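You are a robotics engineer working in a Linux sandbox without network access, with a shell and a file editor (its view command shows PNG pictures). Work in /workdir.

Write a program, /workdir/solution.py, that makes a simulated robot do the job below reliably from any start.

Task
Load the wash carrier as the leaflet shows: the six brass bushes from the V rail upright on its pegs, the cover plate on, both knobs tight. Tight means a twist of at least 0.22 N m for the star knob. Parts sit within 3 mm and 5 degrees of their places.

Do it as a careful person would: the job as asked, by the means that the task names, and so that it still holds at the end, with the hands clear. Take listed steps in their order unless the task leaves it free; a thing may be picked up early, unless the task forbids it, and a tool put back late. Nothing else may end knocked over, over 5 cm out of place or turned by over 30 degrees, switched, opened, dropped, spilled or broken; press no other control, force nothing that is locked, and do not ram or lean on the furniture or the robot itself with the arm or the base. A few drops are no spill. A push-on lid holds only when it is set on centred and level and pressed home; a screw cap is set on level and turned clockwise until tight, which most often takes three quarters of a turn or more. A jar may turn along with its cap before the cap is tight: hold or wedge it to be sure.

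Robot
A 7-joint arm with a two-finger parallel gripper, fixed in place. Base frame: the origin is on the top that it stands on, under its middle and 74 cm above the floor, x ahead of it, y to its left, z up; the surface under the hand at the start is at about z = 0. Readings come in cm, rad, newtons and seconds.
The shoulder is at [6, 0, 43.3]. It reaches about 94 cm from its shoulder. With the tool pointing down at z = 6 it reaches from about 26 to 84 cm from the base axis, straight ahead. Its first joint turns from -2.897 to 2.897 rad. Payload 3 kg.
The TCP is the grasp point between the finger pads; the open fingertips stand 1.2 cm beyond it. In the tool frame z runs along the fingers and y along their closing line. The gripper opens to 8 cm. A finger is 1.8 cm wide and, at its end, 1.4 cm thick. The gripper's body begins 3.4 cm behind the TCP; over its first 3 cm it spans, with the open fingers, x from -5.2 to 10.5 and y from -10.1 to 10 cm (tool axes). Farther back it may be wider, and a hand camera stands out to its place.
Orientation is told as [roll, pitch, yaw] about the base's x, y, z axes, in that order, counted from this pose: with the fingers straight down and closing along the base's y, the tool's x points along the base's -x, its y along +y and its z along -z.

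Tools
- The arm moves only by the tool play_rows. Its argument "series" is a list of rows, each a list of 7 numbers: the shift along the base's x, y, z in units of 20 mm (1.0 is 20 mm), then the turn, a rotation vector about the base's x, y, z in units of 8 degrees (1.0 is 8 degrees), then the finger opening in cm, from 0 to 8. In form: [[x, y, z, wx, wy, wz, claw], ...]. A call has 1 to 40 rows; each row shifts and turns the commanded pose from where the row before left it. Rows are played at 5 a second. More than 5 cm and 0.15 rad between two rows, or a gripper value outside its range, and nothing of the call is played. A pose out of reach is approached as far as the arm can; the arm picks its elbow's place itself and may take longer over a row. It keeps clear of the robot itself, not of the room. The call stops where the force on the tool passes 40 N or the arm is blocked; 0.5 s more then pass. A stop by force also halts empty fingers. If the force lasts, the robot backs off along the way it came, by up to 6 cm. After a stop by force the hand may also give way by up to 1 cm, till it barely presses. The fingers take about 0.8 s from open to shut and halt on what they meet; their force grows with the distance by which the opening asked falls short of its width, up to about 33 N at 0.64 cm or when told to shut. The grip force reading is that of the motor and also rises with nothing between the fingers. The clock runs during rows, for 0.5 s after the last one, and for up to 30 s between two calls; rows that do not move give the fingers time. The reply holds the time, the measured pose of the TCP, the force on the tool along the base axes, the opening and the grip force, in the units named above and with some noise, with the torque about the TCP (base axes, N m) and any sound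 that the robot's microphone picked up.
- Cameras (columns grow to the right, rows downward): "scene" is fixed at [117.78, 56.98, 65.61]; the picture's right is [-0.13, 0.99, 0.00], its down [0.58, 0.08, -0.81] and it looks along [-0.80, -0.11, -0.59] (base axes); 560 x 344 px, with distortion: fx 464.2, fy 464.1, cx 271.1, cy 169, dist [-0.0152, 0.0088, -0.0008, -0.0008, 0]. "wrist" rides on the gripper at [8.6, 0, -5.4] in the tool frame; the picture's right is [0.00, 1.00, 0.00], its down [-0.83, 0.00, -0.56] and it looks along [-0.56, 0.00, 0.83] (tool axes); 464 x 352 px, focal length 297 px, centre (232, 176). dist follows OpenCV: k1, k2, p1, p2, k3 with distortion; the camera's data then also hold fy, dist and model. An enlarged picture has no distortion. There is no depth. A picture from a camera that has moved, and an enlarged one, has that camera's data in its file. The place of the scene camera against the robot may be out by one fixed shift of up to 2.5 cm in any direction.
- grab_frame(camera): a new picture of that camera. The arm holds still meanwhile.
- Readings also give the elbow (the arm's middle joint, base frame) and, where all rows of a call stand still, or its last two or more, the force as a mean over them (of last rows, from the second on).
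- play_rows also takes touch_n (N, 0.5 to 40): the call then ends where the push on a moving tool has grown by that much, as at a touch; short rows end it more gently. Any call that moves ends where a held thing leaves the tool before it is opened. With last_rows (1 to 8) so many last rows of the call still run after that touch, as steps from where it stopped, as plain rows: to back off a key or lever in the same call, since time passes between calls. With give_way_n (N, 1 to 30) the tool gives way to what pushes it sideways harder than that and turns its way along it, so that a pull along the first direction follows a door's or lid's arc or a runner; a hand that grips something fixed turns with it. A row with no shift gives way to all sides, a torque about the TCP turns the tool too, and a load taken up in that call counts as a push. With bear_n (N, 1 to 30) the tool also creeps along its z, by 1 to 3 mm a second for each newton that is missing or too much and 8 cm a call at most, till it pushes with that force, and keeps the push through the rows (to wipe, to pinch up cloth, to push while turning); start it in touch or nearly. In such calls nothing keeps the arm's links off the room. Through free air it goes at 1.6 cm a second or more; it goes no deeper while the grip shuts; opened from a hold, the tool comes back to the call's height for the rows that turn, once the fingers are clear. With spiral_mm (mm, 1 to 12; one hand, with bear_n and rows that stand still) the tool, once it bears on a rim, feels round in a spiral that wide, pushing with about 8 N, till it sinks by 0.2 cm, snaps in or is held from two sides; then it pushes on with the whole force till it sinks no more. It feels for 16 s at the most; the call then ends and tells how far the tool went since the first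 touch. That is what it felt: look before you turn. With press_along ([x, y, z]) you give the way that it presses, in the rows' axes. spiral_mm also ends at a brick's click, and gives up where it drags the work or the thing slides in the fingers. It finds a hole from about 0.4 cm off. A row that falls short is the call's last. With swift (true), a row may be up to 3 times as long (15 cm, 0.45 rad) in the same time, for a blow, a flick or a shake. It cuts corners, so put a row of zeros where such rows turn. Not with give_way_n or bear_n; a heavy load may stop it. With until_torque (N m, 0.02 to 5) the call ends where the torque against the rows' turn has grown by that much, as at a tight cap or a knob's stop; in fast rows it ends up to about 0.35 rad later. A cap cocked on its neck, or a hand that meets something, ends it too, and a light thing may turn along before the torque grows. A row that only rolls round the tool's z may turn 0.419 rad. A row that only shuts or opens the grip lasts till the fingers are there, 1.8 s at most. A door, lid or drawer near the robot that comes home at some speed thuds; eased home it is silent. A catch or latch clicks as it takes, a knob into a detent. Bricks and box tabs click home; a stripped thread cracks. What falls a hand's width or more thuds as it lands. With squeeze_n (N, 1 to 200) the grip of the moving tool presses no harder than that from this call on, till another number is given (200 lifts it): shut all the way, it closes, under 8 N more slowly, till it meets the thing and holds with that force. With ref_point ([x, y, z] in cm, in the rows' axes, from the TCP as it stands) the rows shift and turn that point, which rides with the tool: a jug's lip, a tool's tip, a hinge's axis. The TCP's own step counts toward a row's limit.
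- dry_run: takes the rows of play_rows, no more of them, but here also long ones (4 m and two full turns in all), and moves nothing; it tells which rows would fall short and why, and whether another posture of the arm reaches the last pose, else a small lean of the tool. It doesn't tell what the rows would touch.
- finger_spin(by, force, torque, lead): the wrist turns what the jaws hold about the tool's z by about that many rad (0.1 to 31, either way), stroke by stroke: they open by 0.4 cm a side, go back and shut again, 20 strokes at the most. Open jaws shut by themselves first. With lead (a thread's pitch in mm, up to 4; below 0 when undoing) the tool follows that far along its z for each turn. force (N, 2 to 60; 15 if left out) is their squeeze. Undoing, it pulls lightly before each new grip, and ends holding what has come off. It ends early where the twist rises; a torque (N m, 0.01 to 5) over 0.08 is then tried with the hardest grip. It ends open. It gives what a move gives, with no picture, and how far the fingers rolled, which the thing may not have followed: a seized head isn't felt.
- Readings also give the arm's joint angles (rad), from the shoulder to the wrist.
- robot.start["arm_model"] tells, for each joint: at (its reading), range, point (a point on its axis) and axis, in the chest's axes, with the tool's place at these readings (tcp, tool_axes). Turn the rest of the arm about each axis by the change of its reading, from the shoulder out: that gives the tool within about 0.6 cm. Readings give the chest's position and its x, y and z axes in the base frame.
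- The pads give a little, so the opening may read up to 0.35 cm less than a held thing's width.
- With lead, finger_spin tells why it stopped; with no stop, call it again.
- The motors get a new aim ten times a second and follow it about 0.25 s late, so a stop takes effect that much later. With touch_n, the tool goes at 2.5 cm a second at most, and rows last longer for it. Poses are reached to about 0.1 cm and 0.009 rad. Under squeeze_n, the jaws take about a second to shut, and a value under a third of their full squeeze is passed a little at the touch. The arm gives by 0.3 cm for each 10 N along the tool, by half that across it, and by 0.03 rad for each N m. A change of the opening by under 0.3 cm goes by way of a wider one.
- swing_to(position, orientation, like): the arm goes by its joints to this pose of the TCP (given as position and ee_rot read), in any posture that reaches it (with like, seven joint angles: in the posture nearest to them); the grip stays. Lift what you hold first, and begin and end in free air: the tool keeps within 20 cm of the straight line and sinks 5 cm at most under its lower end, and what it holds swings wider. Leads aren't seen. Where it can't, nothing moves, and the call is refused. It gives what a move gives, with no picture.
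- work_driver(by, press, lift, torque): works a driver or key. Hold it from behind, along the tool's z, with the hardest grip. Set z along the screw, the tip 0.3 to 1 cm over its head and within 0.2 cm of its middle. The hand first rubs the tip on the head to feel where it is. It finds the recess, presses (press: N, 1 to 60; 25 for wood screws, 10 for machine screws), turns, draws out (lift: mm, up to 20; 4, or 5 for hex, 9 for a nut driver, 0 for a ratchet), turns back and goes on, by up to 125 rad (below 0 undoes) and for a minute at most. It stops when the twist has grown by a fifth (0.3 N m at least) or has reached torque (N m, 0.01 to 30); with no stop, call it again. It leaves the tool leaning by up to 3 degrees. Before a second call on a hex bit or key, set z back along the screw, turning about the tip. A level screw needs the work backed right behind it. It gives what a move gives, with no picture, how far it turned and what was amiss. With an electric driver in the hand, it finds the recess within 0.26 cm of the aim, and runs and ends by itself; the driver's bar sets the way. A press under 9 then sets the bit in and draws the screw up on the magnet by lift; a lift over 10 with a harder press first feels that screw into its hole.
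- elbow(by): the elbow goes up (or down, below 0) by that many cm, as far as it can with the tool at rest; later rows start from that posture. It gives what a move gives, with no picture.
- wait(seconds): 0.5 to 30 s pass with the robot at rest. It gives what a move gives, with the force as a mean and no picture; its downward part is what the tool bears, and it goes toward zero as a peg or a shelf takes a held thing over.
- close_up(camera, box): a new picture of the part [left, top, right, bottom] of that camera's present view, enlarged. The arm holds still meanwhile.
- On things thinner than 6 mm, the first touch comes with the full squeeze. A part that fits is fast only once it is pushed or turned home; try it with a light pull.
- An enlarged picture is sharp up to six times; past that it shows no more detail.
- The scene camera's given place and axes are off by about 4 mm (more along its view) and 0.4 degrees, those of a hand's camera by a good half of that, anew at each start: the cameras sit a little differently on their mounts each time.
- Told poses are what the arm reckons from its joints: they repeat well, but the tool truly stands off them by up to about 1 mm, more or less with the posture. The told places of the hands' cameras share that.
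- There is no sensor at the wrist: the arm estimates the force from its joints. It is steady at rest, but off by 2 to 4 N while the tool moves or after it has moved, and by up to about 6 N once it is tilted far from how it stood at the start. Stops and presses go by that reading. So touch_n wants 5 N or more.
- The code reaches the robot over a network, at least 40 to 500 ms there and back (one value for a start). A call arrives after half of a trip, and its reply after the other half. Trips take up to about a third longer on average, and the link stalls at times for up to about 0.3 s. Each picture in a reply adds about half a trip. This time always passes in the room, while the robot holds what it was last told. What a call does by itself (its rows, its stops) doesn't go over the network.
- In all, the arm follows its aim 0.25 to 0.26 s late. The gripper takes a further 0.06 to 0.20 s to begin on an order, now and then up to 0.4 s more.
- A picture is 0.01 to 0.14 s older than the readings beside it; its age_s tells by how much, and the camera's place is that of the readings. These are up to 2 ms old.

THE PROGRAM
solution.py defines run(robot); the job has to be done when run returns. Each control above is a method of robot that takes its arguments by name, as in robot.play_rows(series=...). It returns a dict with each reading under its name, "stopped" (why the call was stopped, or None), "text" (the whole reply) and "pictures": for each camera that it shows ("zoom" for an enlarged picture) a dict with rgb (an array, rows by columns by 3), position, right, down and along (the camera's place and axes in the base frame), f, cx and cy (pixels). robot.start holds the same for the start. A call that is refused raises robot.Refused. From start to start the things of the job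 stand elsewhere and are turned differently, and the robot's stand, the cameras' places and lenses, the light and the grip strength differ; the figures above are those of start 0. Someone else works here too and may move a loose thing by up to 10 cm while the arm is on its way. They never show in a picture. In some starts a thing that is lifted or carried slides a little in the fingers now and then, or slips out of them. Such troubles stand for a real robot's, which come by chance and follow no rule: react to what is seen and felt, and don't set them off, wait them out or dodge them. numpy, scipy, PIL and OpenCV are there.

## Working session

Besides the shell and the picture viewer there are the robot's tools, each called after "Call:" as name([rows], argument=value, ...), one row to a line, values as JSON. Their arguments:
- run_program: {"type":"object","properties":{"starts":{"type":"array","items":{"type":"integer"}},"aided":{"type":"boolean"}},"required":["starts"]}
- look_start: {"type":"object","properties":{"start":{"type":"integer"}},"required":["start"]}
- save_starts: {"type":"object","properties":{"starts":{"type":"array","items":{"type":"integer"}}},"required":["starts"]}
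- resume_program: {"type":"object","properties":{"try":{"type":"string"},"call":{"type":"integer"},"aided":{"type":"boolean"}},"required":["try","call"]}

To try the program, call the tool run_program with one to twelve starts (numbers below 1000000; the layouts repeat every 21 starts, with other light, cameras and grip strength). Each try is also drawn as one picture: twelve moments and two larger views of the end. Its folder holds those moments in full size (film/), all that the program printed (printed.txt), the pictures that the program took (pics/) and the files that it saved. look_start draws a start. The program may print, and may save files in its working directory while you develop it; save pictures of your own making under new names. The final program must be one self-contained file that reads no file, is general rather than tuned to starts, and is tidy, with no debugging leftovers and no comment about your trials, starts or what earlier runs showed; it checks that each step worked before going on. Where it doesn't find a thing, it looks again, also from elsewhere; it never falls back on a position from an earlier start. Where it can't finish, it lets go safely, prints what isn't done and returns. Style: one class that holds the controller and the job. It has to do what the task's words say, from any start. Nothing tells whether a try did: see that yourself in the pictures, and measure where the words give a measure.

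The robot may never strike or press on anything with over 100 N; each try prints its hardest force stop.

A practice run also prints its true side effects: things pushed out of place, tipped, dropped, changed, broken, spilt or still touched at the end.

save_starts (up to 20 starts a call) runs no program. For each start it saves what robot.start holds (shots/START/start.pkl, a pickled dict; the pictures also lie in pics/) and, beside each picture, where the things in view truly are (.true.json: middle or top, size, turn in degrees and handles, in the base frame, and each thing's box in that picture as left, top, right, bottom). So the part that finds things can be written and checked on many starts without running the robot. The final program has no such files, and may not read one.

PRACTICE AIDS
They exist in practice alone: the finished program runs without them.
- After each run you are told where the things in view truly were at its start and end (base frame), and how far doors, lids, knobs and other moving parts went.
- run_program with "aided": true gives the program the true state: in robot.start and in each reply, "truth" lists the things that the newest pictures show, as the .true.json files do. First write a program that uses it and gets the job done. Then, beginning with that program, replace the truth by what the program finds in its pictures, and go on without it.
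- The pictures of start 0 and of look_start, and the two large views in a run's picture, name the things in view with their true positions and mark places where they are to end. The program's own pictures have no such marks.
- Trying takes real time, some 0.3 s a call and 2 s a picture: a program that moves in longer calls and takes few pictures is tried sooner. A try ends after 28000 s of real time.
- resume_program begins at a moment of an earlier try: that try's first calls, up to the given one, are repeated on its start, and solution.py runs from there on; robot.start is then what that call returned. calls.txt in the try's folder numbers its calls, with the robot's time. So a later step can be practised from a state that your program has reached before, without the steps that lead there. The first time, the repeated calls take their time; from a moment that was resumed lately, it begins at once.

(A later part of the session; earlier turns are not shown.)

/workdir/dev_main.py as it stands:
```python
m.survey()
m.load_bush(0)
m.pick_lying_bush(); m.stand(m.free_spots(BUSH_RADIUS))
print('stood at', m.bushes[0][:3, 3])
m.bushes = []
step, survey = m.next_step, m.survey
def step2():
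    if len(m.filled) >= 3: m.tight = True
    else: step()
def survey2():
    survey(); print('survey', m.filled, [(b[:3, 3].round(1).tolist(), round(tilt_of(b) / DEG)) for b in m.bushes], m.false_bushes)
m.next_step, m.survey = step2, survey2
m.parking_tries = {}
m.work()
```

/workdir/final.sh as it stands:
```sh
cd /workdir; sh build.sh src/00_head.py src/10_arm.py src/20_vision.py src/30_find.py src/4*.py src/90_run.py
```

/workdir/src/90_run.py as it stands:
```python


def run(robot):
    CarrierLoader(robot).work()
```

Call:
run_program(starts=[75,1,9,14,62])

```text
start 75: the program ran to its end; ended at 219 s after 115 calls; force stops 0; side effects: none; picture: runs/037_start75/film.png
truly, at the start (base frame, cm): wash carrier middle [51.1, -15.1, 5.2], turned -5.0 degrees; brass bush middle [29.0, 5.0, 5.9], turned 90.0 degrees; brass bush middle [36.6, 5.0, 5.9], turned 90.0 degrees; brass bush middle [44.2, 5.0, 5.9], turned 90.0 degrees; brass bush middle [51.8, 5.0, 5.9], turned 90.0 degrees; brass bush middle [59.4, 5.0, 5.9], turned 90.0 degrees; brass bush middle [67.0, 5.0, 5.9], turned 90.0 degrees; blue cover plate middle [87.2, -6.6, 2.2], turned 104.0 degrees; star knob middle [25.6, -9.2, 1.1], turned -151.0 degrees; star knob middle [17.9, -5.6, 1.1], turned 4.0 degrees
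truly, at the end (base frame, cm): wash carrier middle [51.1, -15.1, 5.2], turned -5.0 degrees; brass bush middle [36.6, 5.0, 5.9], turned 90.0 degrees; brass bush middle [44.2, 5.0, 5.9], turned 90.0 degrees; brass bush middle [60.1, -11.5, 4.8], turned -50.0 degrees; brass bush middle [51.5, -10.9, 4.8], turned -118.0 degrees; brass bush middle [42.9, -10.2, 4.8], turned -95.0 degrees; blue cover plate middle [87.2, -6.6, 2.2], turned 104.0 degrees; star knob middle [25.6, -9.2, 1.1], turned -151.0 degrees; star knob middle [17.9, -5.6, 1.1], turned 4.0 degrees; leaflet middle [52.5, 23.5, 13.3], turned -3.0 degrees
stood at [ 77.   -19.5    3.35]
survey [0] [([77.1, -19.7, 3.4], 0), ([51.3, 5.4, 6.0], 90), ([43.7, 5.4, 6.0], 90), ([36.1, 5.4, 6.0], 90), ([28.5, 5.4, 6.0], 90)] []
Done: the bushes stand on their pegs, the cover is on and both knobs are tight.

start 1: the program ran to its end; ended at 253 s after 117 calls; force stops 0; side effects: none; picture: runs/037_start1/film.png
truly, at the start (base frame, cm): wash carrier middle [23.4, -43.7, 5.2], turned -48.0 degrees; brass bush middle [24.0, -17.0, 5.9], turned 45.0 degrees; brass bush middle [29.4, -22.3, 5.9], turned 45.0 degrees; brass bush middle [34.8, -27.7, 5.9], turned 45.0 degrees; brass bush middle [40.2, -33.1, 5.9], turned 45.0 degrees; brass bush middle [45.5, -38.5, 5.9], turned 45.0 degrees; brass bush middle [50.9, -43.8, 5.9], turned 45.0 degrees; blue cover plate middle [49.0, -66.7, 2.2], turned -53.0 degrees; star knob middle [27.2, -11.6, 1.1], turned 55.0 degrees; star knob middle [9.6, -21.7, 1.1], turned -121.0 degrees
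truly, at the end (base frame, cm): wash carrier middle [23.4, -43.7, 5.2], turned -48.0 degrees; brass bush middle [29.4, -22.3, 5.9], turned 45.0 degrees; brass bush middle [34.8, -27.7, 5.9], turned 45.0 degrees; brass bush middle [32.3, -47.2, 4.8], turned 88.0 degrees; brass bush middle [26.6, -41.0, 4.8], turned 43.0 degrees; brass bush middle [20.8, -34.5, 4.8], turned 132.0 degrees; blue cover plate middle [49.0, -66.7, 2.2], turned -53.0 degrees; star knob middle [27.2, -11.6, 1.1], turned 55.0 degrees; leaflet middle [53.0, -15.6, 13.3], turned -39.0 degrees
stood at [  1.5  -28.     3.35]
survey [0] [([1.5, -28.1, 3.4], 0), ([39.9, -32.6, 6.0], 90), ([34.6, -27.1, 6.0], 90), ([29.3, -21.7, 6.0], 90), ([24.0, -16.3, 6.0], 90)] []
Done: the bushes stand on their pegs, the cover is on and both knobs are tight.

start 9: the program ran to its end; ended at 242 s after 121 calls; force stops 0; side effects: none; picture: runs/037_start9/film.png
truly, at the start (base frame, cm): wash carrier middle [27.3, -41.2, 5.2], turned -43.0 degrees; brass bush middle [27.6, -13.4, 5.9], turned 45.0 degrees; brass bush middle [33.0, -18.8, 5.9], turned 45.0 degrees; brass bush middle [38.3, -24.2, 5.9], turned 45.0 degrees; brass bush middle [43.7, -29.6, 5.9], turned 45.0 degrees; brass bush middle [49.1, -34.9, 5.9], turned 45.0 degrees; brass bush middle [54.4, -40.3, 5.9], turned 45.0 degrees; blue cover plate middle [54.9, -67.8, 2.2], turned 138.0 degrees; star knob middle [9.0, -28.9, 1.1], turned -171.0 degrees; star knob middle [30.8, -2.1, 1.1], turned -98.0 degrees; leaflet middle [55.7, -18.9, 13.3], turned -45.0 degrees
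truly, at the end (base frame, cm): wash carrier middle [27.3, -41.2, 5.2], turned -43.0 degrees; brass bush middle [27.6, -13.4, 5.9], turned 45.0 degrees; brass bush middle [33.0, -18.8, 5.9], turned 45.0 degrees; brass bush middle [38.3, -24.2, 5.9], turned 45.0 degrees; brass bush middle [36.5, -43.9, 4.8], turned 92.0 degrees; brass bush middle [30.3, -38.1, 4.8], turned 2.0 degrees; brass bush middle [24.0, -32.3, 4.8], turned 2.0 degrees; blue cover plate middle [54.9, -67.8, 2.2], turned 138.0 degrees; star knob middle [9.0, -28.9, 1.1], turned -171.0 degrees; star knob middle [30.8, -2.1, 1.1], turned -98.0 degrees; leaflet middle [55.7, -18.9, 13.3], turned -45.0 degrees
stood at [ 60.5  -52.5    3.35]
survey [0] [([60.6, -52.4, 3.4], 0), ([43.4, -29.2, 6.0], 90), ([38.0, -23.8, 6.0], 90), ([32.6, -18.5, 6.0], 90), ([27.2, -13.1, 6.0], 90)] []
Done: the bushes stand on their pegs, the cover is on and both knobs are tight.

start 14: the program ran to its end; ended at 246 s after 115 calls; force stops 0; side effects: none; picture: runs/037_start14/film.png
truly, at the start (base frame, cm): wash carrier middle [52.7, -3.0, 5.2], turned 3.0 degrees; brass bush middle [29.0, 15.0, 5.9], turned 90.0 degrees; brass bush middle [36.6, 15.0, 5.9], turned 90.0 degrees; brass bush middle [44.2, 15.0, 5.9], turned 90.0 degrees; brass bush middle [51.8, 15.0, 5.9], turned 90.0 degrees; brass bush middle [59.4, 15.0, 5.9], turned 90.0 degrees; brass bush middle [67.0, 15.0, 5.9], turned 90.0 degrees; blue cover plate middle [90.3, 7.2, 2.2], turned 126.0 degrees; star knob middle [27.4, 3.5, 1.1], turned -2.0 degrees; star knob middle [22.2, -6.5, 1.1], turned -39.0 degrees; leaflet middle [49.4, 35.2, 13.3], turned 3.0 degrees
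truly, at the end (base frame, cm): wash carrier middle [52.7, -3.0, 5.2], turned 3.0 degrees; brass bush middle [29.0, 15.0, 5.9], turned 90.0 degrees; brass bush middle [36.6, 15.0, 5.9], turned 90.0 degrees; brass bush middle [44.2, 15.0, 5.9], turned 90.0 degrees; brass bush middle [61.1, 1.8, 4.8], turned 138.0 degrees; brass bush middle [52.6, 1.3, 4.8], turned -109.0 degrees; brass bush middle [44.0, 0.9, 4.8], turned -87.0 degrees; blue cover plate middle [90.3, 7.2, 2.2], turned 126.0 degrees; star knob middle [27.4, 3.5, 1.1], turned -2.0 degrees; star knob middle [22.2, -6.5, 1.1], turned -39.0 degrees; leaflet middle [49.4, 35.2, 13.3], turned 3.0 degrees
stood at [76.    1.5   3.35]
survey [0] [([76.0, 1.5, 3.4], 0), ([51.3, 15.2, 6.0], 90), ([43.7, 15.1, 6.0], 90), ([36.1, 15.1, 6.0], 90), ([28.5, 15.0, 6.0], 90)] []
Done: the bushes stand on their pegs, the cover is on and both knobs are tight.

start 62: the program ran to its end; ended at 261 s after 117 calls; force stops 0; side effects: none; picture: runs/037_start62/film.png
truly, at the start (base frame, cm): wash carrier middle [42.7, 39.4, 5.2], turned 46.0 degrees; brass bush middle [9.9, 31.1, 5.9], turned 135.0 degrees; brass bush middle [15.3, 36.5, 5.9], turned 135.0 degrees; brass bush middle [20.6, 41.9, 5.9], turned 135.0 degrees; brass bush middle [26.0, 47.2, 5.9], turned 135.0 degrees; brass bush middle [31.4, 52.6, 5.9], turned 135.0 degrees; brass bush middle [36.8, 58.0, 5.9], turned 135.0 degrees; blue cover plate middle [60.4, 64.9, 2.2], turned 157.0 degrees; star knob middle [29.3, 16.7, 1.1], turned -72.0 degrees; star knob middle [18.1, 11.5, 1.1], turned 10.0 degrees
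truly, at the end (base frame, cm): wash carrier middle [42.7, 39.4, 5.2], turned 46.0 degrees; brass bush middle [9.9, 31.1, 5.9], turned 135.0 degrees; brass bush middle [45.5, 48.5, 4.8], turned -178.0 degrees; brass bush middle [39.7, 42.3, 4.8], turned 91.0 degrees; brass bush middle [33.7, 36.1, 4.8], turned 136.0 degrees; blue cover plate middle [60.4, 64.9, 2.2], turned 157.0 degrees; star knob middle [29.3, 16.7, 1.1], turned -72.0 degrees; star knob middle [18.1, 11.5, 1.1], turned 10.0 degrees; leaflet middle [7.5, 62.9, 13.3], turned 45.0 degrees
stood at [64.5  48.5   3.35]
survey [0] [([64.5, 48.5, 3.4], 0), ([26.3, 47.6, 6.0], 90), ([20.9, 42.2, 6.0], 90), ([15.6, 36.8, 6.0], 90), ([10.2, 31.4, 6.0], 90)] []
Done: the bushes stand on their pegs, the cover is on and both knobs are tight.
```

```bash
cd /workdir && echo "m.work()" > dev_main.py && sh final.sh && awk 'length>120{print FILENAME": "FNR}' solution.py; python -m pyflakes solution.py 2>&1 | head; cp solution.py old/final_038.py; diff old/final_036.py solution.py
```

```text
python3.13: No module named pyflakes
274,275c274,275
<         self.bushes, self.knobs, self.clutter, self.false_knobs = [], [], None, []
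<         self.mat = self.bench = None
---
>         self.bushes, self.knobs, self.false_bushes, self.false_knobs = [], [], [], []
>         self.mat = self.bench = self.clutter = None
987a988
>         self.false_bushes, self.good_places = [], []
1145,1149c1146,1154
<         """Takes a closer look at brass that is known neither from the rail nor from the pegs."""
<         grown = [(frame, half + 0.6, radius)
<                  for frame, half, radius in self.solids(('table', 'carrier', 'rail', 'plate'))]
<         brass = ndimage.uniform_filter(np.maximum(self.chart(views, 4.0, 'brass', 'mat', grown), 0), 11)
<         brass *= np.linalg.norm((CHART - self.shoulder)[..., :2], axis=2) < REACH
---
>         """Takes a closer look at brass, and at anything else on the mat, that is not accounted for."""
>         def grown(*without):
>             return [(frame, half + 0.6, radius) for frame, half, radius in self.solids(('table', *without))]
> 
>         brass = self.chart(views, 4.0, 'brass', 'mat', grown('carrier', 'rail', 'plate'))
>         other = -self.chart(views, 4.0, 'mat', solids=grown()) * self.on_table(3.0)
>         strange = ndimage.uniform_filter(np.maximum(np.maximum(brass, 0), 0.4 * other), 11) * self.on_table(-7.0)
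>         for spot in self.false_bushes:
>             strange *= np.linalg.norm(CHART - spot, axis=2) > 4.0
1151,1152c1156,1157
<             cell = np.unravel_index(brass.argmax(), brass.shape)
<             if brass[cell] < 0.08 or len(self.filled) + len(self.bushes) >= len(PEGS):
---
>             cell = np.unravel_index(strange.argmax(), strange.shape)
>             if strange[cell] < 0.08 or len(self.filled) + len(self.bushes) >= len(PEGS):
1154c1159
<             brass *= np.linalg.norm(CHART - CHART[cell], axis=2) > 6.5
---
>             strange *= np.linalg.norm(CHART - CHART[cell], axis=2) > 6.5
1160c1165,1167
<             if bush is not None and all(apart(bush, other)[0] > 4 for other in known):
---
>             if bush is None:
>                 self.false_bushes.append(CHART[cell])
>             elif all(apart(bush, one)[0] > 4 for one in known):
1189a1197,1201
>     def on_table(self, margin):
>         """Which cells of the chart lie within reach and at least that far inside the table's edges."""
>         return ((self.bench > margin) & (place(inverse(self.rail), CHART)[..., 1] < WALL_DISTANCE - max(margin, 0))
>                 & (np.linalg.norm((CHART - self.shoulder)[..., :2], axis=2) < REACH))
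> 
1195,1197c1207
<         on_table = (self.bench > -7) & (place(inverse(self.rail), CHART)[..., 1] < WALL_DISTANCE)
<         levels = [(0.0, self.chart(views, 1.6, 'dark', 'mat', self.solids(('table', 'clutter'))),
<                    on_table & (np.linalg.norm((CHART - self.shoulder)[..., :2], axis=2) < REACH))]
---
>         levels = [(0.0, self.chart(views, 1.6, 'dark', 'mat', self.solids(('table', 'clutter'))), self.on_table(-7.0))]
1293,1295c1303,1306
<         thing, score = max((self.best_of([view], parts, self.tool @ frames, 0.12, 20.0) for frames in guesses),
<                            key=lambda found: found[1])
<         thing, share = self.fit([view], parts, thing, doubt, (0.15, 0.1))
---
>         rough = sorted((self.best_of([view], parts, self.tool @ frames, 0.12, 20.0) for frames in guesses),
>                        key=lambda found: -found[1])
>         thing, share, score = max(((*self.fit([view], parts, frame, doubt, (0.15, 0.1)), score)
>                                    for frame, score in rough[:5]), key=lambda found: found[1] + found[2])
1454,1459c1465,1471
<         self.measure_held()
<         self.need(self.fit_carrier([self.view], hidden_by=[self.held_solid()])
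<                   or any(self.find_rim(self.view, self.seat(other), 0.3) is not None for other in self.filled),
<                   'the carrier is not where it was')
<         too_high = self.set_down(self.seat(peg) @ flat(0, 0, plan['heading']), 3.8)
<         if too_high > 1.3:
---
>         for _ in range(3):
>             self.measure_held()
>             self.need(self.fit_carrier([self.view], hidden_by=[self.held_solid()])
>                       or any(self.find_rim(self.view, self.seat(other), 0.3) is not None for other in self.filled),
>                       'the carrier is not where it was')
>             if self.set_down(self.seat(peg) @ flat(0, 0, plan['heading']), 3.8) < 1.3:
>                 break
1461c1473,1474
<         self.need(too_high <= 1.3, 'the bush does not go onto its peg')
---
>         else:
>             raise RuntimeError('the bush does not go onto its peg')
```

Call:
run_program(starts=[86,87,88,89,90,91,92,93,94,95,96,97])

```text
start 86: the program ran to its end; ended at 1124 s after 399 calls; force stops 0; side effects: none; picture: runs/038_start86/film.png
truly, at the start (base frame, cm): wash carrier middle [47.4, -12.6, 5.2], turned -1.0 degrees; brass bush middle [29.0, 5.0, 5.9], turned 90.0 degrees; brass bush middle [36.6, 5.0, 5.9], turned 90.0 degrees; brass bush middle [44.2, 5.0, 5.9], turned 90.0 degrees; brass bush middle [51.8, 5.0, 5.9], turned 90.0 degrees; brass bush middle [59.4, 5.0, 5.9], turned 90.0 degrees; brass bush middle [67.0, 5.0, 5.9], turned 90.0 degrees; blue cover plate middle [90.4, 0.0, 2.2], turned -129.0 degrees; star knob middle [27.4, -4.5, 1.1], turned 132.0 degrees; star knob middle [16.1, -13.1, 1.1], turned -68.0 degrees; leaflet middle [51.3, 31.3, 13.3], turned 2.0 degrees
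truly, at the end (base frame, cm): wash carrier middle [47.4, -12.6, 5.2], turned -1.0 degrees; brass bush middle [55.9, -17.0, 4.8], turned -137.0 degrees; brass bush middle [47.3, -16.9, 4.8], turned -136.0 degrees; brass bush middle [38.8, -16.8, 4.8], turned -91.0 degrees; brass bush middle [56.1, -8.6, 4.8], turned -47.0 degrees; brass bush middle [47.5, -8.4, 4.8], turned -137.0 degrees; brass bush middle [38.9, -8.2, 4.8], turned -91.0 degrees; blue cover plate middle [47.4, -12.5, 10.3], turned -1.0 degrees; star knob middle [61.2, -12.9, 9.8], turned 112.0 degrees; star knob middle [33.6, -12.3, 9.8], turned -46.0 degrees
Done: the bushes stand on their pegs, the cover is on and both knobs are tight.

start 87: the program ran to its end; ended at 1240 s after 401 calls; force stops 0; side effects: none; picture: runs/038_start87/film.png
truly, at the start (base frame, cm): wash carrier middle [47.0, -12.0, 5.2], turned 2.0 degrees; brass bush middle [29.0, 5.0, 5.9], turned 90.0 degrees; brass bush middle [36.6, 5.0, 5.9], turned 90.0 degrees; brass bush middle [44.2, 5.0, 5.9], turned 90.0 degrees; brass bush middle [51.8, 5.0, 5.9], turned 90.0 degrees; brass bush middle [59.4, 5.0, 5.9], turned 90.0 degrees; brass bush middle [67.0, 5.0, 5.9], turned 90.0 degrees; blue cover plate middle [87.9, -15.8, 2.2], turned -178.0 degrees; star knob middle [21.7, -15.2, 1.1], turned 77.0 degrees; star knob middle [22.6, -9.2, 1.1], turned -5.0 degrees; leaflet middle [48.7, 27.4, 13.3], turned -6.0 degrees; nail brush middle [79.0, 33.5, 1.7], turned 70.0 degrees
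truly, at the end (base frame, cm): wash carrier middle [47.0, -12.0, 5.2], turned 2.0 degrees; brass bush middle [55.8, -15.9, 4.8], turned 47.0 degrees; brass bush middle [47.2, -16.2, 4.8], turned 55.0 degrees; brass bush middle [38.7, -16.6, 4.8], turned 99.0 degrees; brass bush middle [55.5, -7.4, 4.8], turned 138.0 degrees; brass bush middle [46.9, -7.7, 4.8], turned 47.0 degrees; brass bush middle [38.3, -8.0, 4.8], turned 92.0 degrees; blue cover plate middle [47.1, -11.9, 10.3], turned 2.0 degrees; star knob middle [60.8, -11.5, 9.8], turned 51.0 degrees; star knob middle [33.2, -12.5, 9.8], turned -124.0 degrees
Setback: the knob slipped out of the fingers.
Done: the bushes stand on their pegs, the cover is on and both knobs are tight.

start 88: the program ran to its end; ended at 1163 s after 383 calls; force stops 0; side effects: none; picture: runs/038_start88/film.png
truly, at the start (base frame, cm): wash carrier middle [25.8, -42.7, 5.2], turned -32.0 degrees; brass bush middle [24.0, -17.0, 5.9], turned 45.0 degrees; brass bush middle [29.4, -22.3, 5.9], turned 45.0 degrees; brass bush middle [34.8, -27.7, 5.9], turned 45.0 degrees; brass bush middle [40.2, -33.1, 5.9], turned 45.0 degrees; brass bush middle [45.5, -38.5, 5.9], turned 45.0 degrees; brass bush middle [50.9, -43.8, 5.9], turned 45.0 degrees; blue cover plate middle [55.5, -68.0, 2.2], turned -136.0 degrees; star knob middle [2.8, -23.9, 1.1], turned -74.0 degrees; star knob middle [9.5, -28.6, 1.1], turned 127.0 degrees
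truly, at the end (base frame, cm): wash carrier middle [25.8, -42.7, 5.2], turned -32.0 degrees; brass bush middle [30.9, -51.0, 4.8], turned 13.0 degrees; brass bush middle [23.5, -46.4, 4.8], turned 13.0 degrees; brass bush middle [16.3, -41.8, 4.8], turned 58.0 degrees; brass bush middle [35.4, -43.6, 4.8], turned 103.0 degrees; brass bush middle [28.1, -39.2, 4.8], turned 13.0 degrees; brass bush middle [20.8, -34.6, 4.8], turned 13.0 degrees; blue cover plate middle [25.7, -42.7, 10.3], turned 148.0 degrees; star knob middle [37.5, -50.0, 9.8], turned -78.0 degrees; star knob middle [14.1, -35.4, 9.8], turned 144.0 degrees
Done: the bushes stand on their pegs, the cover is on and both knobs are tight.

start 89: the program ran to its end; ended at 1169 s after 389 calls; force stops 0; side effects: none; picture: runs/038_start89/film.png
truly, at the start (base frame, cm): wash carrier middle [33.9, -39.7, 5.2], turned 136.0 degrees; brass bush middle [31.1, -9.9, 5.9], turned 45.0 degrees; brass bush middle [36.5, -15.3, 5.9], turned 45.0 degrees; brass bush middle [41.9, -20.6, 5.9], turned 45.0 degrees; brass bush middle [47.2, -26.0, 5.9], turned 45.0 degrees; brass bush middle [52.6, -31.4, 5.9], turned 45.0 degrees; brass bush middle [58.0, -36.8, 5.9], turned 45.0 degrees; blue cover plate middle [59.6, -63.7, 2.2], turned 123.0 degrees; star knob middle [24.6, -2.1, 1.1], turned 13.0 degrees; star knob middle [15.4, -16.5, 1.1], turned 79.0 degrees; leaflet middle [58.8, -7.1, 13.3], turned -47.0 degrees
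truly, at the end (base frame, cm): wash carrier middle [33.9, -39.7, 5.2], turned 136.0 degrees; brass bush middle [37.1, -48.7, 4.8], turned -179.0 degrees; brass bush middle [31.0, -42.9, 4.8], turned -179.0 degrees; brass bush middle [24.6, -36.9, 4.8], turned -134.0 degrees; brass bush middle [43.1, -42.6, 4.8], turned 136.0 degrees; brass bush middle [36.9, -36.7, 4.8], turned 136.0 degrees; brass bush middle [30.7, -30.7, 4.8], turned 1.0 degrees; blue cover plate middle [33.8, -39.7, 10.3], turned -44.0 degrees; star knob middle [23.9, -30.2, 9.8], turned -129.0 degrees; star knob middle [43.8, -49.3, 9.8], turned -25.0 degrees; leaflet middle [58.8, -7.1, 13.3], turned -47.0 degrees
Done: the bushes stand on their pegs, the cover is on and both knobs are tight.

start 90: the program ran to its end; ended at 1111 s after 386 calls; force stops 0; side effects: none; picture: runs/038_start90/film.png
truly, at the start (base frame, cm): wash carrier middle [55.1, -12.3, 5.2], turned -16.0 degrees; brass bush middle [29.0, 5.0, 5.9], turned 90.0 degrees; brass bush middle [36.6, 5.0, 5.9], turned 90.0 degrees; brass bush middle [44.2, 5.0, 5.9], turned 90.0 degrees; brass bush middle [51.8, 5.0, 5.9], turned 90.0 degrees; brass bush middle [59.4, 5.0, 5.9], turned 90.0 degrees; brass bush middle [67.0, 5.0, 5.9], turned 90.0 degrees; blue cover plate middle [90.0, -7.6, 2.2], turned 1.0 degrees; star knob middle [32.7, -13.6, 1.1], turned -165.0 degrees; star knob middle [29.6, 14.9, 1.1], turned 111.0 degrees
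truly, at the end (base frame, cm): wash carrier middle [55.1, -12.3, 5.2], turned -16.0 degrees; brass bush middle [62.2, -18.8, 4.8], turned 29.0 degrees; brass bush middle [54.0, -16.4, 4.8], turned 119.0 degrees; brass bush middle [45.7, -14.0, 4.8], turned 74.0 degrees; brass bush middle [64.6, -10.7, 4.8], turned 119.0 degrees; brass bush middle [56.4, -8.3, 4.8], turned 118.0 degrees; brass bush middle [48.1, -5.8, 4.8], turned 73.0 degrees; blue cover plate middle [55.1, -12.3, 10.3], turned -16.0 degrees; star knob middle [68.3, -16.2, 9.8], turned 113.0 degrees; star knob middle [41.8, -8.5, 9.8], turned 21.0 degrees
Done: the bushes stand on their pegs, the cover is on and both knobs are tight.

start 91: the program ran to its end; ended at 1253 s after 446 calls; force stops 0; side effects: none; picture: runs/038_start91/film.png
truly, at the start (base frame, cm): wash carrier middle [48.1, -3.4, 5.2], turned 1.0 degrees; brass bush middle [29.0, 15.0, 5.9], turned 90.0 degrees; brass bush middle [36.6, 15.0, 5.9], turned 90.0 degrees; brass bush middle [44.2, 15.0, 5.9], turned 90.0 degrees; brass bush middle [51.8, 15.0, 5.9], turned 90.0 degrees; brass bush middle [59.4, 15.0, 5.9], turned 90.0 degrees; brass bush middle [67.0, 15.0, 5.9], turned 90.0 degrees; blue cover plate middle [91.2, 5.4, 2.2], turned -128.0 degrees; star knob middle [25.8, 5.1, 1.1], turned 165.0 degrees; star knob middle [27.5, -6.4, 1.1], turned 154.0 degrees; leaflet middle [49.7, 35.7, 13.3], turned -11.0 degrees
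truly, at the end (base frame, cm): wash carrier middle [48.0, -3.4, 5.2], turned 1.0 degrees; brass bush middle [56.8, -7.6, 4.8], turned -134.0 degrees; brass bush middle [48.2, -7.8, 4.8], turned -44.0 degrees; brass bush middle [39.6, -7.9, 4.8], turned -89.0 degrees; brass bush middle [56.6, 1.0, 4.8], turned -44.0 degrees; brass bush middle [48.0, 0.8, 4.8], turned -44.0 degrees; brass bush middle [39.4, 0.7, 4.8], turned -89.0 degrees; blue cover plate middle [48.1, -3.3, 10.3], turned 1.0 degrees; star knob middle [61.8, -3.1, 9.8], turned 10.0 degrees; star knob middle [34.2, -3.6, 9.8], turned 115.0 degrees
Setback: the knob slipped out of the fingers.
Done: the bushes stand on their pegs, the cover is on and both knobs are tight.

start 92: the program ran to its end; ended at 1082 s after 364 calls; force stops 0; side effects: none; picture: runs/038_start92/film.png
truly, at the start (base frame, cm): wash carrier middle [21.2, -49.1, 5.2], turned -50.0 degrees; brass bush middle [20.5, -20.5, 5.9], turned 45.0 degrees; brass bush middle [25.9, -25.9, 5.9], turned 45.0 degrees; brass bush middle [31.3, -31.3, 5.9], turned 45.0 degrees; brass bush middle [36.6, -36.6, 5.9], turned 45.0 degrees; brass bush middle [42.0, -42.0, 5.9], turned 45.0 degrees; brass bush middle [47.4, -47.4, 5.9], turned 45.0 degrees; blue cover plate middle [45.1, -73.8, 2.2], turned -49.0 degrees; star knob middle [5.2, -32.9, 1.1], turned 40.0 degrees; star knob middle [-2.5, -23.1, 1.1], turned 162.0 degrees
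truly, at the end (base frame, cm): wash carrier middle [21.2, -49.1, 5.2], turned -50.0 degrees; brass bush middle [23.4, -58.5, 4.8], turned 175.0 degrees; brass bush middle [17.9, -51.9, 4.8], turned 175.0 degrees; brass bush middle [12.4, -45.3, 4.8], turned -140.0 degrees; brass bush middle [30.0, -53.1, 4.8], turned -95.0 degrees; brass bush middle [24.5, -46.4, 4.8], turned 175.0 degrees; brass bush middle [19.1, -39.8, 4.8], turned 175.0 degrees; blue cover plate middle [21.3, -49.1, 10.3], turned -50.0 degrees; star knob middle [30.0, -59.8, 9.8], turned 1.0 degrees; star knob middle [12.4, -38.5, 9.8], turned -177.0 degrees
Done: the bushes stand on their pegs, the cover is on and both knobs are tight.

start 93: the program ran to its end; ended at 1538 s after 532 calls; force stops 1, the hardest at 58 N; side effects: none; picture: runs/038_start93/film.png
truly, at the start (base frame, cm): wash carrier middle [27.3, -41.2, 5.2], turned -43.0 degrees; brass bush middle [27.6, -13.4, 5.9], turned 45.0 degrees; brass bush middle [33.0, -18.8, 5.9], turned 45.0 degrees; brass bush middle [38.3, -24.2, 5.9], turned 45.0 degrees; brass bush middle [43.7, -29.6, 5.9], turned 45.0 degrees; brass bush middle [49.1, -34.9, 5.9], turned 45.0 degrees; brass bush middle [54.4, -40.3, 5.9], turned 45.0 degrees; blue cover plate middle [54.9, -67.8, 2.2], turned 138.0 degrees; star knob middle [9.0, -28.9, 1.1], turned -171.0 degrees; star knob middle [30.8, -2.1, 1.1], turned -98.0 degrees; leaflet middle [55.7, -18.9, 13.3], turned -45.0 degrees
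truly, at the end (base frame, cm): wash carrier middle [27.3, -41.2, 5.2], turned -43.0 degrees; brass bush middle [30.7, -50.2, 4.8], turned 2.0 degrees; brass bush middle [24.5, -44.4, 4.8], turned 2.0 degrees; brass bush middle [18.1, -38.5, 4.8], turned 47.0 degrees; brass bush middle [36.6, -44.0, 4.8], turned 92.0 degrees; brass bush middle [30.3, -38.1, 4.8], turned 2.0 degrees; brass bush middle [24.0, -32.3, 4.8], turned 2.0 degrees; blue cover plate middle [27.3, -41.2, 10.3], turned 137.0 degrees; star knob middle [17.2, -31.8, 9.8], turned -83.0 degrees; star knob middle [37.5, -50.6, 9.8], turned 128.0 degrees
Setback: a swing was stopped (the force on the tool passed its limit at 58 N (the readings are from after the stop); the commanded pose is now the measured one).
Setback: the knob does not show on its stud.
Setback: the knob does not show on its stud.
Setback: the knob does not show on its stud.
Setback: the knob does not show on its stud.
Setback: the knob does not show on its stud.
Done: the bushes stand on their pegs, the cover is on and both knobs are tight.

start 94: the program ran to its end; ended at 1016 s after 378 calls; force stops 0; side effects: none; picture: runs/038_start94/film.png
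truly, at the start (base frame, cm): wash carrier middle [49.3, -10.4, 5.2], turned 1.0 degrees; brass bush middle [29.0, 5.0, 5.9], turned 90.0 degrees; brass bush middle [36.6, 5.0, 5.9], turned 90.0 degrees; brass bush middle [44.2, 5.0, 5.9], turned 90.0 degrees; brass bush middle [51.8, 5.0, 5.9], turned 90.0 degrees; brass bush middle [59.4, 5.0, 5.9], turned 90.0 degrees; brass bush middle [67.0, 5.0, 5.9], turned 90.0 degrees; blue cover plate middle [90.5, -2.8, 2.2], turned -18.0 degrees; star knob middle [22.7, -23.8, 1.1], turned -63.0 degrees; star knob middle [23.0, -12.3, 1.1], turned 52.0 degrees; leaflet middle [46.9, 22.0, 13.3], turned 6.0 degrees; nail brush middle [79.0, 33.5, 1.7], turned 70.0 degrees
truly, at the end (base frame, cm): wash carrier middle [49.3, -10.4, 5.2], turned 1.0 degrees; brass bush middle [58.0, -14.6, 4.8], turned -140.0 degrees; brass bush middle [49.4, -14.7, 4.8], turned -134.0 degrees; brass bush middle [40.7, -14.9, 4.8], turned -83.0 degrees; brass bush middle [57.9, -6.0, 4.8], turned -45.0 degrees; brass bush middle [49.3, -6.1, 4.8], turned -45.0 degrees; brass bush middle [40.7, -6.2, 4.8], turned -89.0 degrees; blue cover plate middle [49.3, -10.4, 10.3], turned -180.0 degrees; star knob middle [63.1, -10.2, 9.8], turned -106.0 degrees; star knob middle [35.5, -10.5, 9.8], turned 53.0 degrees; leaflet middle [46.9, 22.0, 13.3], turned 6.0 degrees
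Done: the bushes stand on their pegs, the cover is on and both knobs are tight.

start 95: the program ran to its end; ended at 1072 s after 378 calls; force stops 0; side effects: none; picture: runs/038_start95/film.png
truly, at the start (base frame, cm): wash carrier middle [29.3, -40.0, 5.2], turned -45.0 degrees; brass bush middle [27.6, -13.4, 5.9], turned 45.0 degrees; brass bush middle [33.0, -18.8, 5.9], turned 45.0 degrees; brass bush middle [38.3, -24.2, 5.9], turned 45.0 degrees; brass bush middle [43.7, -29.6, 5.9], turned 45.0 degrees; brass bush middle [49.1, -34.9, 5.9], turned 45.0 degrees; brass bush middle [54.4, -40.3, 5.9], turned 45.0 degrees; blue cover plate middle [65.2, -59.8, 2.2], turned -120.0 degrees; star knob middle [16.1, -18.9, 1.1], turned 20.0 degrees; star knob middle [10.3, -28.2, 1.1], turned -95.0 degrees; leaflet middle [58.6, -7.7, 13.3], turned -44.0 degrees; work gloves middle [28.5, 19.7, 1.3], turned -37.0 degrees
truly, at the end (base frame, cm): wash carrier middle [29.3, -40.0, 5.2], turned -45.0 degrees; brass bush middle [32.2, -49.1, 4.8], turned 180.0 degrees; brass bush middle [26.2, -43.1, 4.8], turned -85.0 degrees; brass bush middle [20.1, -37.0, 4.8], turned -130.0 degrees; brass bush middle [38.5, -43.1, 4.8], turned -90.0 degrees; brass bush middle [32.3, -37.0, 4.8], turned -91.0 degrees; brass bush middle [26.2, -31.0, 4.8], turned -135.0 degrees; blue cover plate middle [29.3, -40.1, 10.3], turned 135.0 degrees; star knob middle [39.0, -49.8, 9.8], turned 57.0 degrees; star knob middle [19.5, -30.2, 9.8], turned -64.0 degrees
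Done: the bushes stand on their pegs, the cover is on and both knobs are tight.

start 96: the program ran to its end; ended at 1009 s after 396 calls; force stops 0; side effects: none; picture: runs/038_start96/film.png
truly, at the start (base frame, cm): wash carrier middle [51.1, -15.1, 5.2], turned -5.0 degrees; brass bush middle [29.0, 5.0, 5.9], turned 90.0 degrees; brass bush middle [36.6, 5.0, 5.9], turned 90.0 degrees; brass bush middle [44.2, 5.0, 5.9], turned 90.0 degrees; brass bush middle [51.8, 5.0, 5.9], turned 90.0 degrees; brass bush middle [59.4, 5.0, 5.9], turned 90.0 degrees; brass bush middle [67.0, 5.0, 5.9], turned 90.0 degrees; blue cover plate middle [87.2, -6.6, 2.2], turned 104.0 degrees; star knob middle [25.6, -9.2, 1.1], turned -151.0 degrees; star knob middle [17.9, -5.6, 1.1], turned 4.0 degrees; leaflet middle [52.5, 23.5, 13.3], turned -3.0 degrees
truly, at the end (base frame, cm): wash carrier middle [51.1, -15.1, 5.2], turned -5.0 degrees; brass bush middle [59.3, -20.2, 4.8], turned -140.0 degrees; brass bush middle [50.7, -19.4, 4.8], turned -140.0 degrees; brass bush middle [42.2, -18.6, 4.8], turned -94.0 degrees; brass bush middle [60.0, -11.5, 4.8], turned -50.0 degrees; brass bush middle [51.5, -10.8, 4.8], turned -140.0 degrees; brass bush middle [42.9, -10.2, 4.8], turned -95.0 degrees; blue cover plate middle [51.1, -15.1, 10.3], turned -5.0 degrees; star knob middle [37.3, -13.9, 9.8], turned -147.0 degrees; star knob middle [64.8, -16.3, 9.8], turned 12.0 degrees
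Done: the bushes stand on their pegs, the cover is on and both knobs are tight.

start 97: the program ran to its end; ended at 1140 s after 387 calls; force stops 0; side effects: none; picture: runs/038_start97/film.png
truly, at the start (base frame, cm): wash carrier middle [29.1, -39.4, 5.2], turned -33.0 degrees; brass bush middle [27.6, -13.4, 5.9], turned 45.0 degrees; brass bush middle [33.0, -18.8, 5.9], turned 45.0 degrees; brass bush middle [38.3, -24.2, 5.9], turned 45.0 degrees; brass bush middle [43.7, -29.6, 5.9], turned 45.0 degrees; brass bush middle [49.1, -34.9, 5.9], turned 45.0 degrees; brass bush middle [54.4, -40.3, 5.9], turned 45.0 degrees; blue cover plate middle [62.7, -62.6, 2.2], turned 37.0 degrees; star knob middle [27.6, -0.2, 1.1], turned 60.0 degrees; star knob middle [8.8, -25.0, 1.1], turned -141.0 degrees
truly, at the end (base frame, cm): wash carrier middle [29.1, -39.4, 5.2], turned -33.0 degrees; brass bush middle [34.1, -47.6, 4.8], turned 12.0 degrees; brass bush middle [26.8, -42.9, 4.8], turned 12.0 degrees; brass bush middle [19.6, -38.3, 4.8], turned 58.0 degrees; brass bush middle [38.6, -40.5, 4.8], turned 103.0 degrees; brass bush middle [31.5, -35.9, 4.8], turned 13.0 degrees; brass bush middle [24.3, -31.2, 4.8], turned 12.0 degrees; blue cover plate middle [29.2, -39.5, 10.3], turned -33.0 degrees; star knob middle [17.5, -31.9, 9.8], turned 10.0 degrees; star knob middle [40.7, -46.9, 9.8], turned 126.0 degrees
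Done: the bushes stand on their pegs, the cover is on and both knobs are tight.
```

```bash
cd /workdir; wc -l runs/038_start93/calls.txt; awk '{printf "%s:%s:%s ", $1,$2,substr($4,1,5)} END{print ""}' runs/038_start93/calls.txt | fold -w 4000 | cut -c1-9000 | tail -3; ls runs/038_start93/film | tr '\n' ' '
```

```text
529 runs/038_start93/calls.txt
1:2.3:play_ 2:4.9:play_ 3:5.2:grab_ 4:8.5:play_ 5:8.8:grab_ 6:12.0:play_ 7:12.3:grab_ 8:16.9:swing 9:19.2:swing 10:19.6:grab_ 11:23.5:swing 12:23.8:grab_ 13:33.8:swing 14:34.1:grab_ 15:36.6:swing 16:36.9:grab_ 17:39.5:swing 18:39.8:grab_ 19:46.4:swing 20:46.7:grab_ 21:68.5:swing 22:68.8:dry_r 23:69.1:grab_ 24:72.4:play_ 25:74.8:play_ 26:76.9:play_ 27:79.4:play_ 28:88.8:dry_r 29:97.6:play_ 30:102.7:play_ 31:103.0:dry_r 32:103.3:grab_ 33:107.6:play_ 34:109.8:play_ 35:112.5:play_ 36:115.7:play_ 37:116.1:grab_ 38:117.4:play_ 39:119.3:play_ 40:121.3:play_ 41:125.2:swing 42:125.5:dry_r 43:125.9:grab_ 44:130.4:play_ 45:133.1:play_ 46:134.5:play_ 47:136.4:play_ 48:136.7:grab_ 49:138.1:play_ 50:143.2:swing 51:147.3:swing 52:147.6:dry_r 53:147.9:grab_ 54:151.1:play_ 55:153.8:play_ 56:155.7:play_ 57:158.1:play_ 58:159.3:dry_r 59:168.2:play_ 60:173.2:play_ 61:173.5:dry_r 62:173.9:grab_ 63:177.8:play_ 64:180.0:play_ 65:182.1:play_ 66:185.3:play_ 67:185.6:grab_ 68:186.9:play_ 69:188.9:play_ 70:190.9:play_ 71:194.4:swing 72:194.7:dry_r 73:195.0:grab_ 74:199.4:play_ 75:202.1:play_ 76:204.2:play_ 77:206.1:play_ 78:206.4:grab_ 79:207.8:play_ 80:212.7:swing 81:216.9:swing 82:217.2:dry_r 83:217.5:grab_ 84:220.8:play_ 85:223.2:play_ 86:225.2:play_ 87:227.6:play_ 88:235.3:swing 89:235.7:dry_r 90:236.0:grab_ 91:239.9:play_ 92:242.1:play_ 93:244.6:play_ 94:247.9:play_ 95:248.3:grab_ 96:249.8:play_ 97:251.7:play_ 98:253.7:play_ 99:256.7:swing 100:258.6:swing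 101:258.9:dry_r 102:259.2:grab_ 103:263.6:play_ 104:266.5:play_ 105:267.9:play_ 106:269.8:play_ 107:270.1:grab_ 108:271.5:play_ 109:277.8:swing 110:278.1:dry_r 111:278.4:grab_ 112:281.7:play_ 113:284.3:play_ 114:286.2:play_ 115:288.7:play_ 116:296.7:swing 117:297.0:dry_r 118:297.3:grab_ 119:299.7:swing 120:300.0:dry_r 121:300.4:grab_ 122:304.3:play_ 123:306.5:play_ 124:308.2:play_ 125:311.2:play_ 126:311.5:grab_ 127:312.8:play_ 128:314.8:play_ 129:316.8:play_ 130:318.9:swing 131:321.7:swing 132:322.0:dry_r 133:322.4:grab_ 134:326.8:play_ 135:329.5:play_ 136:330.7:play_ 137:332.6:play_ 138:332.9:grab_ 139:334.5:play_ 140:341.0:swing 141:341.3:dry_r 142:341.6:grab_ 143:344.9:play_ 144:347.5:play_ 145:349.5:play_ 146:351.9:play_ 147:359.9:swing 148:360.2:dry_r 149:360.5:grab_ 150:362.5:swing 151:362.8:dry_r 152:363.1:grab_ 153:367.8:play_ 154:370.0:play_ 155:372.4:play_ 156:376.2:play_ 157:376.5:grab_ 158:377.8:play_ 159:379.5:play_ 160:381.6:play_ 161:384.2:swing 162:386.1:swing 163:386.4:dry_r 164:386.8:grab_ 165:391.1:play_ 166:393.9:play_ 167:395.7:play_ 168:397.5:play_ 169:397.9:grab_ 170:399.3:play_ 171:407.1:swing 172:407.5:dry_r 173:407.8:grab_ 174:411.0:play_ 175:413.5:play_ 176:415.4:play_ 177:417.8:play_ 178:426.6:swing 179:426.9:dry_r 180:427.2:grab_ 181:431.1:play_ 182:433.3:play_ 183:436.4:play_ 184:439.6:play_ 185:439.9:grab_ 186:441.2:play_ 187:443.1:play_ 188:445.2:play_ 189:448.0:swing 190:449.4:swing 191:449.7:dry_r 192:450.0:grab_ 193:454.3:play_ 194:457.7:play_ 195:459.4:play_ 196:461.4:play_ 197:461.7:grab_ 198:476.4:swing 199:476.7:grab_ 200:482.0:swing 201:482.3:grab_ 202:483.8:play_ 203:486.9:swing 204:487.2:dry_r 205:487.5:grab_ 206:489.9:play_ 207:492.0:play_ 208:493.4:play_ 209:495.2:play_ 210:502.3:play_ 211:502.6:grab_ 212:505.3:play_ 213:507.8:play_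 214:508.1:grab_ 215:512.1:play_ 216:512.4:grab_ 217:514.3:play_ 218:516.1:play_ 219:522.1:swing 220:522.5:grab_ 221:525.9:swing 222:526.3:grab_ 223:526.8:close 224:532.5:play_ 225:542.3:swing 226:542.6:dry_r 227:547.1:play_ 228:547.4:close 229:550.5:play_ 230:552.4:play_ 231:556.1:play_ 232:558.5:swing 233:558.9:dry_r 234:559.2:close 235:562.0:play_ 236:564.2:play_ 237:567.3:play_ 238:569.3:play_ 239:571.0:play_ 240:574.0:swing 241:574.3:dry_r 242:574.6:close 243:577.3:swing 244:577.6:grab_ 245:578.1:close 246:595.3:swing 247:598.9:swing 248:600.6:swing 249:601.0:dry_r 250:605.4:play_ 251:605.7:close 252:608.0:play_ 253:609.5:play_ 254:612.7:play_ 255:616.6:swing 256:618.3:swing 257:619.0:dry_r 258:623.4:play_ 259:625.4:swin
g 260:628.7:play_ 261:637.9:swing 262:638.2:dry_r 263:638.6:close 264:639.5:grab_ 265:643.2:play_ 266:645.5:play_ 267:647.3:play_ 268:649.1:wait 269:650.6:play_ 270:654.0:play_ 271:655.4:play_ 272:660.2:play_ 273:662.7:play_ 274:666.2:swing 275:666.6:grab_ 276:670.4:swing 277:670.7:grab_ 278:676.7:swing 279:677.1:grab_ 280:679.8:swing 281:680.1:grab_ 282:680.6:close 283:685.8:play_ 284:693.4:swing 285:693.8:dry_r 286:698.2:play_ 287:698.5:close 288:701.6:play_ 289:703.6:play_ 290:707.2:play_ 291:709.8:swing 292:710.1:dry_r 293:710.5:close 294:713.1:play_ 295:715.7:play_ 296:717.1:play_ 297:718.8:play_ 298:720.2:swing 299:720.5:dry_r 300:720.9:close 301:725.0:swing 302:727.9:swing 303:728.2:dry_r 304:728.5:close 305:730.3:play_ 306:736.4:play_ 307:738.8:play_ 308:741.8:swing 309:744.6:swing 310:744.9:grab_ 311:748.7:swing 312:749.0:grab_ 313:755.4:swing 314:755.7:grab_ 315:757.2:play_ 316:761.1:swing 317:761.4:dry_r 318:761.7:close 319:763.3:play_ 320:769.4:play_ 321:771.8:play_ 322:774.8:swing 323:777.5:swing 324:777.8:grab_ 325:781.6:swing 326:781.9:grab_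 327:787.9:swing 328:788.2:grab_ 329:789.6:play_ 330:793.5:swing 331:793.9:dry_r 332:794.2:close 333:796.0:play_ 334:798.5:play_ 335:863.4:finge 336:865.0:play_ 337:866.4:play_ 338:867.8:swing 339:868.1:dry_r 340:868.4:close 341:870.3:play_ 342:872.9:play_ 343:902.3:finge 344:903.8:play_ 345:905.2:play_ 346:908.7:swing 347:909.0:dry_r 348:909.4:close 349:910.9:play_ 350:917.0:play_ 351:919.4:play_ 352:922.5:swing 353:925.1:swing 354:925.5:grab_ 355:929.2:swing 356:929.6:grab_ 357:935.5:swing 358:935.9:grab_ 359:937.3:play_ 360:941.2:swing 361:941.6:dry_r 362:941.9:close 363:943.6:play_ 364:949.7:play_ 365:952.1:play_ 366:955.2:swing 367:957.9:swing 368:958.2:grab_ 369:962.0:swing 370:962.3:grab_ 371:968.6:swing 372:968.9:grab_ 373:970.5:play_ 374:974.5:swing 375:974.8:dry_r 376:975.1:close 377:979.2:swing 378:982.4:swing 379:982.7:dry_r 380:983.0:close 381:984.6:play_ 382:987.2:play_ 383:1042.8:finge 384:1043.8:play_ 385:1045.2:play_ 386:1048.6:swing 387:1051.7:swing 388:1052.0:dry_r 389:1052.3:close 390:1054.2:play_ 391:1056.8:play_ 392:1111.9:finge 393:1113.1:play_ 394:1114.6:play_ 395:1118.2:swing 396:1121.2:swing 397:1121.6:dry_r 398:1121.9:close 399:1123.3:swing 400:1123.7:dry_r 401:1124.0:close 402:1125.9:play_ 403:1128.5:play_ 404:1148.5:finge 405:1150.1:play_ 406:1151.5:play_ 407:1154.5:swing 408:1154.8:dry_r 409:1155.1:close 410:1157.1:play_ 411:1159.5:play_ 412:1177.5:finge 413:1179.0:play_ 414:1180.6:play_ 415:1183.5:swing 416:1185.9:swing 417:1186.2:dry_r 418:1186.6:close 419:1190.7:swing 420:1193.7:swing 421:1194.1:dry_r 422:1194.4:close 423:1196.3:play_ 424:1198.8:play_ 425:1228.4:finge 426:1229.6:play_ 427:1231.0:play_ 428:1234.2:swing 429:1234.5:dry_r 430:1234.8:close 431:1236.8:play_ 432:1242.8:play_ 433:1245.3:play_ 434:1248.4:swing 435:1251.2:swing 436:1251.5:grab_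 437:1255.3:swing 438:1255.6:grab_ 439:1261.2:swing 440:1261.5:grab_ 441:1263.0:play_ 442:1266.9:swing 443:1267.2:dry_r 444:1267.6:close 445:1271.5:swing 446:1274.7:swing 447:1275.0:dry_r 448:1275.3:close 449:1276.8:swing 450:1277.1:dry_r 451:1277.4:close 452:1279.4:play_ 453:1282.0:play_ 454:1296.0:finge 455:1297.6:play_ 456:1299.0:play_ 457:1300.5:swing 458:1300.8:dry_r 459:1301.1:close 460:1305.1:swing 461:1307.9:swing 462:1308.3:dry_r 463:1308.6:close 464:1310.5:play_ 465:1313.2:play_ 466:1344.5:finge 467:1345.7:play_ 468:1347.2:play_ 469:1350.3:swing 470:1350.7:dry_r 471:1351.0:close 472:1352.9:play_ 473:1355.6:play_ 474:1385.2:finge 475:1386.4:play_ 476:1387.9:play_ 477:1391.2:swing 478:1391.5:dry_r 479:1391.9:close 480:1393.8:play_ 481:1396.5:play_ 482:1414.7:finge 483:1416.0:play_ 484:1417.4:play_ 485:1418.8:swing 486:1419.2:dry_r 487:1419.5:close 488:1421.5:play_ 489:1424.2:play_ 490:1438.2:finge 491:1439.7:play_ 492:1441.2:play_ 493:1442.6:swing 494:1442.9:dry_r 495:1443.2:close 496:1447.2:swing 497:1450.4:swing 498:1450.7:dry_r 499:1451.0:close 500:1453.0:play_ 501:1455.6:play_ 502:1469
.7:finge 503:1471.3:play_ 504:1472.7:play_ 505:1474.2:swing 506:1474.5:dry_r 507:1474.8:close 508:1478.7:swing 509:1481.8:swing 510:1482.1:dry_r 511:1482.4:close 512:1484.5:play_ 513:1486.9:play_ 514:1506.5:finge 515:1508.0:play_ 516:1509.4:play_ 517:1510.9:swing 518:1511.2:dry_r 519:1511.5:close 520:1513.6:play_ 521:1516.0:play_ 522:1529.2:finge 523:1530.5:play_ 524:1531.9:play_ 525:1533.4:swing 526:1533.7:dry_r 527:1534.0:close 528:1537.0:swing 529:1537.3:grab_ 
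00_0s.png 01_46s.png 02_110s.png 03_159s.png 04_225s.png 05_317s.png 06_454s.png 07_638s.png 08_909s.png 09_1112s.png 10_1308s.png 11_1538s.png 
```

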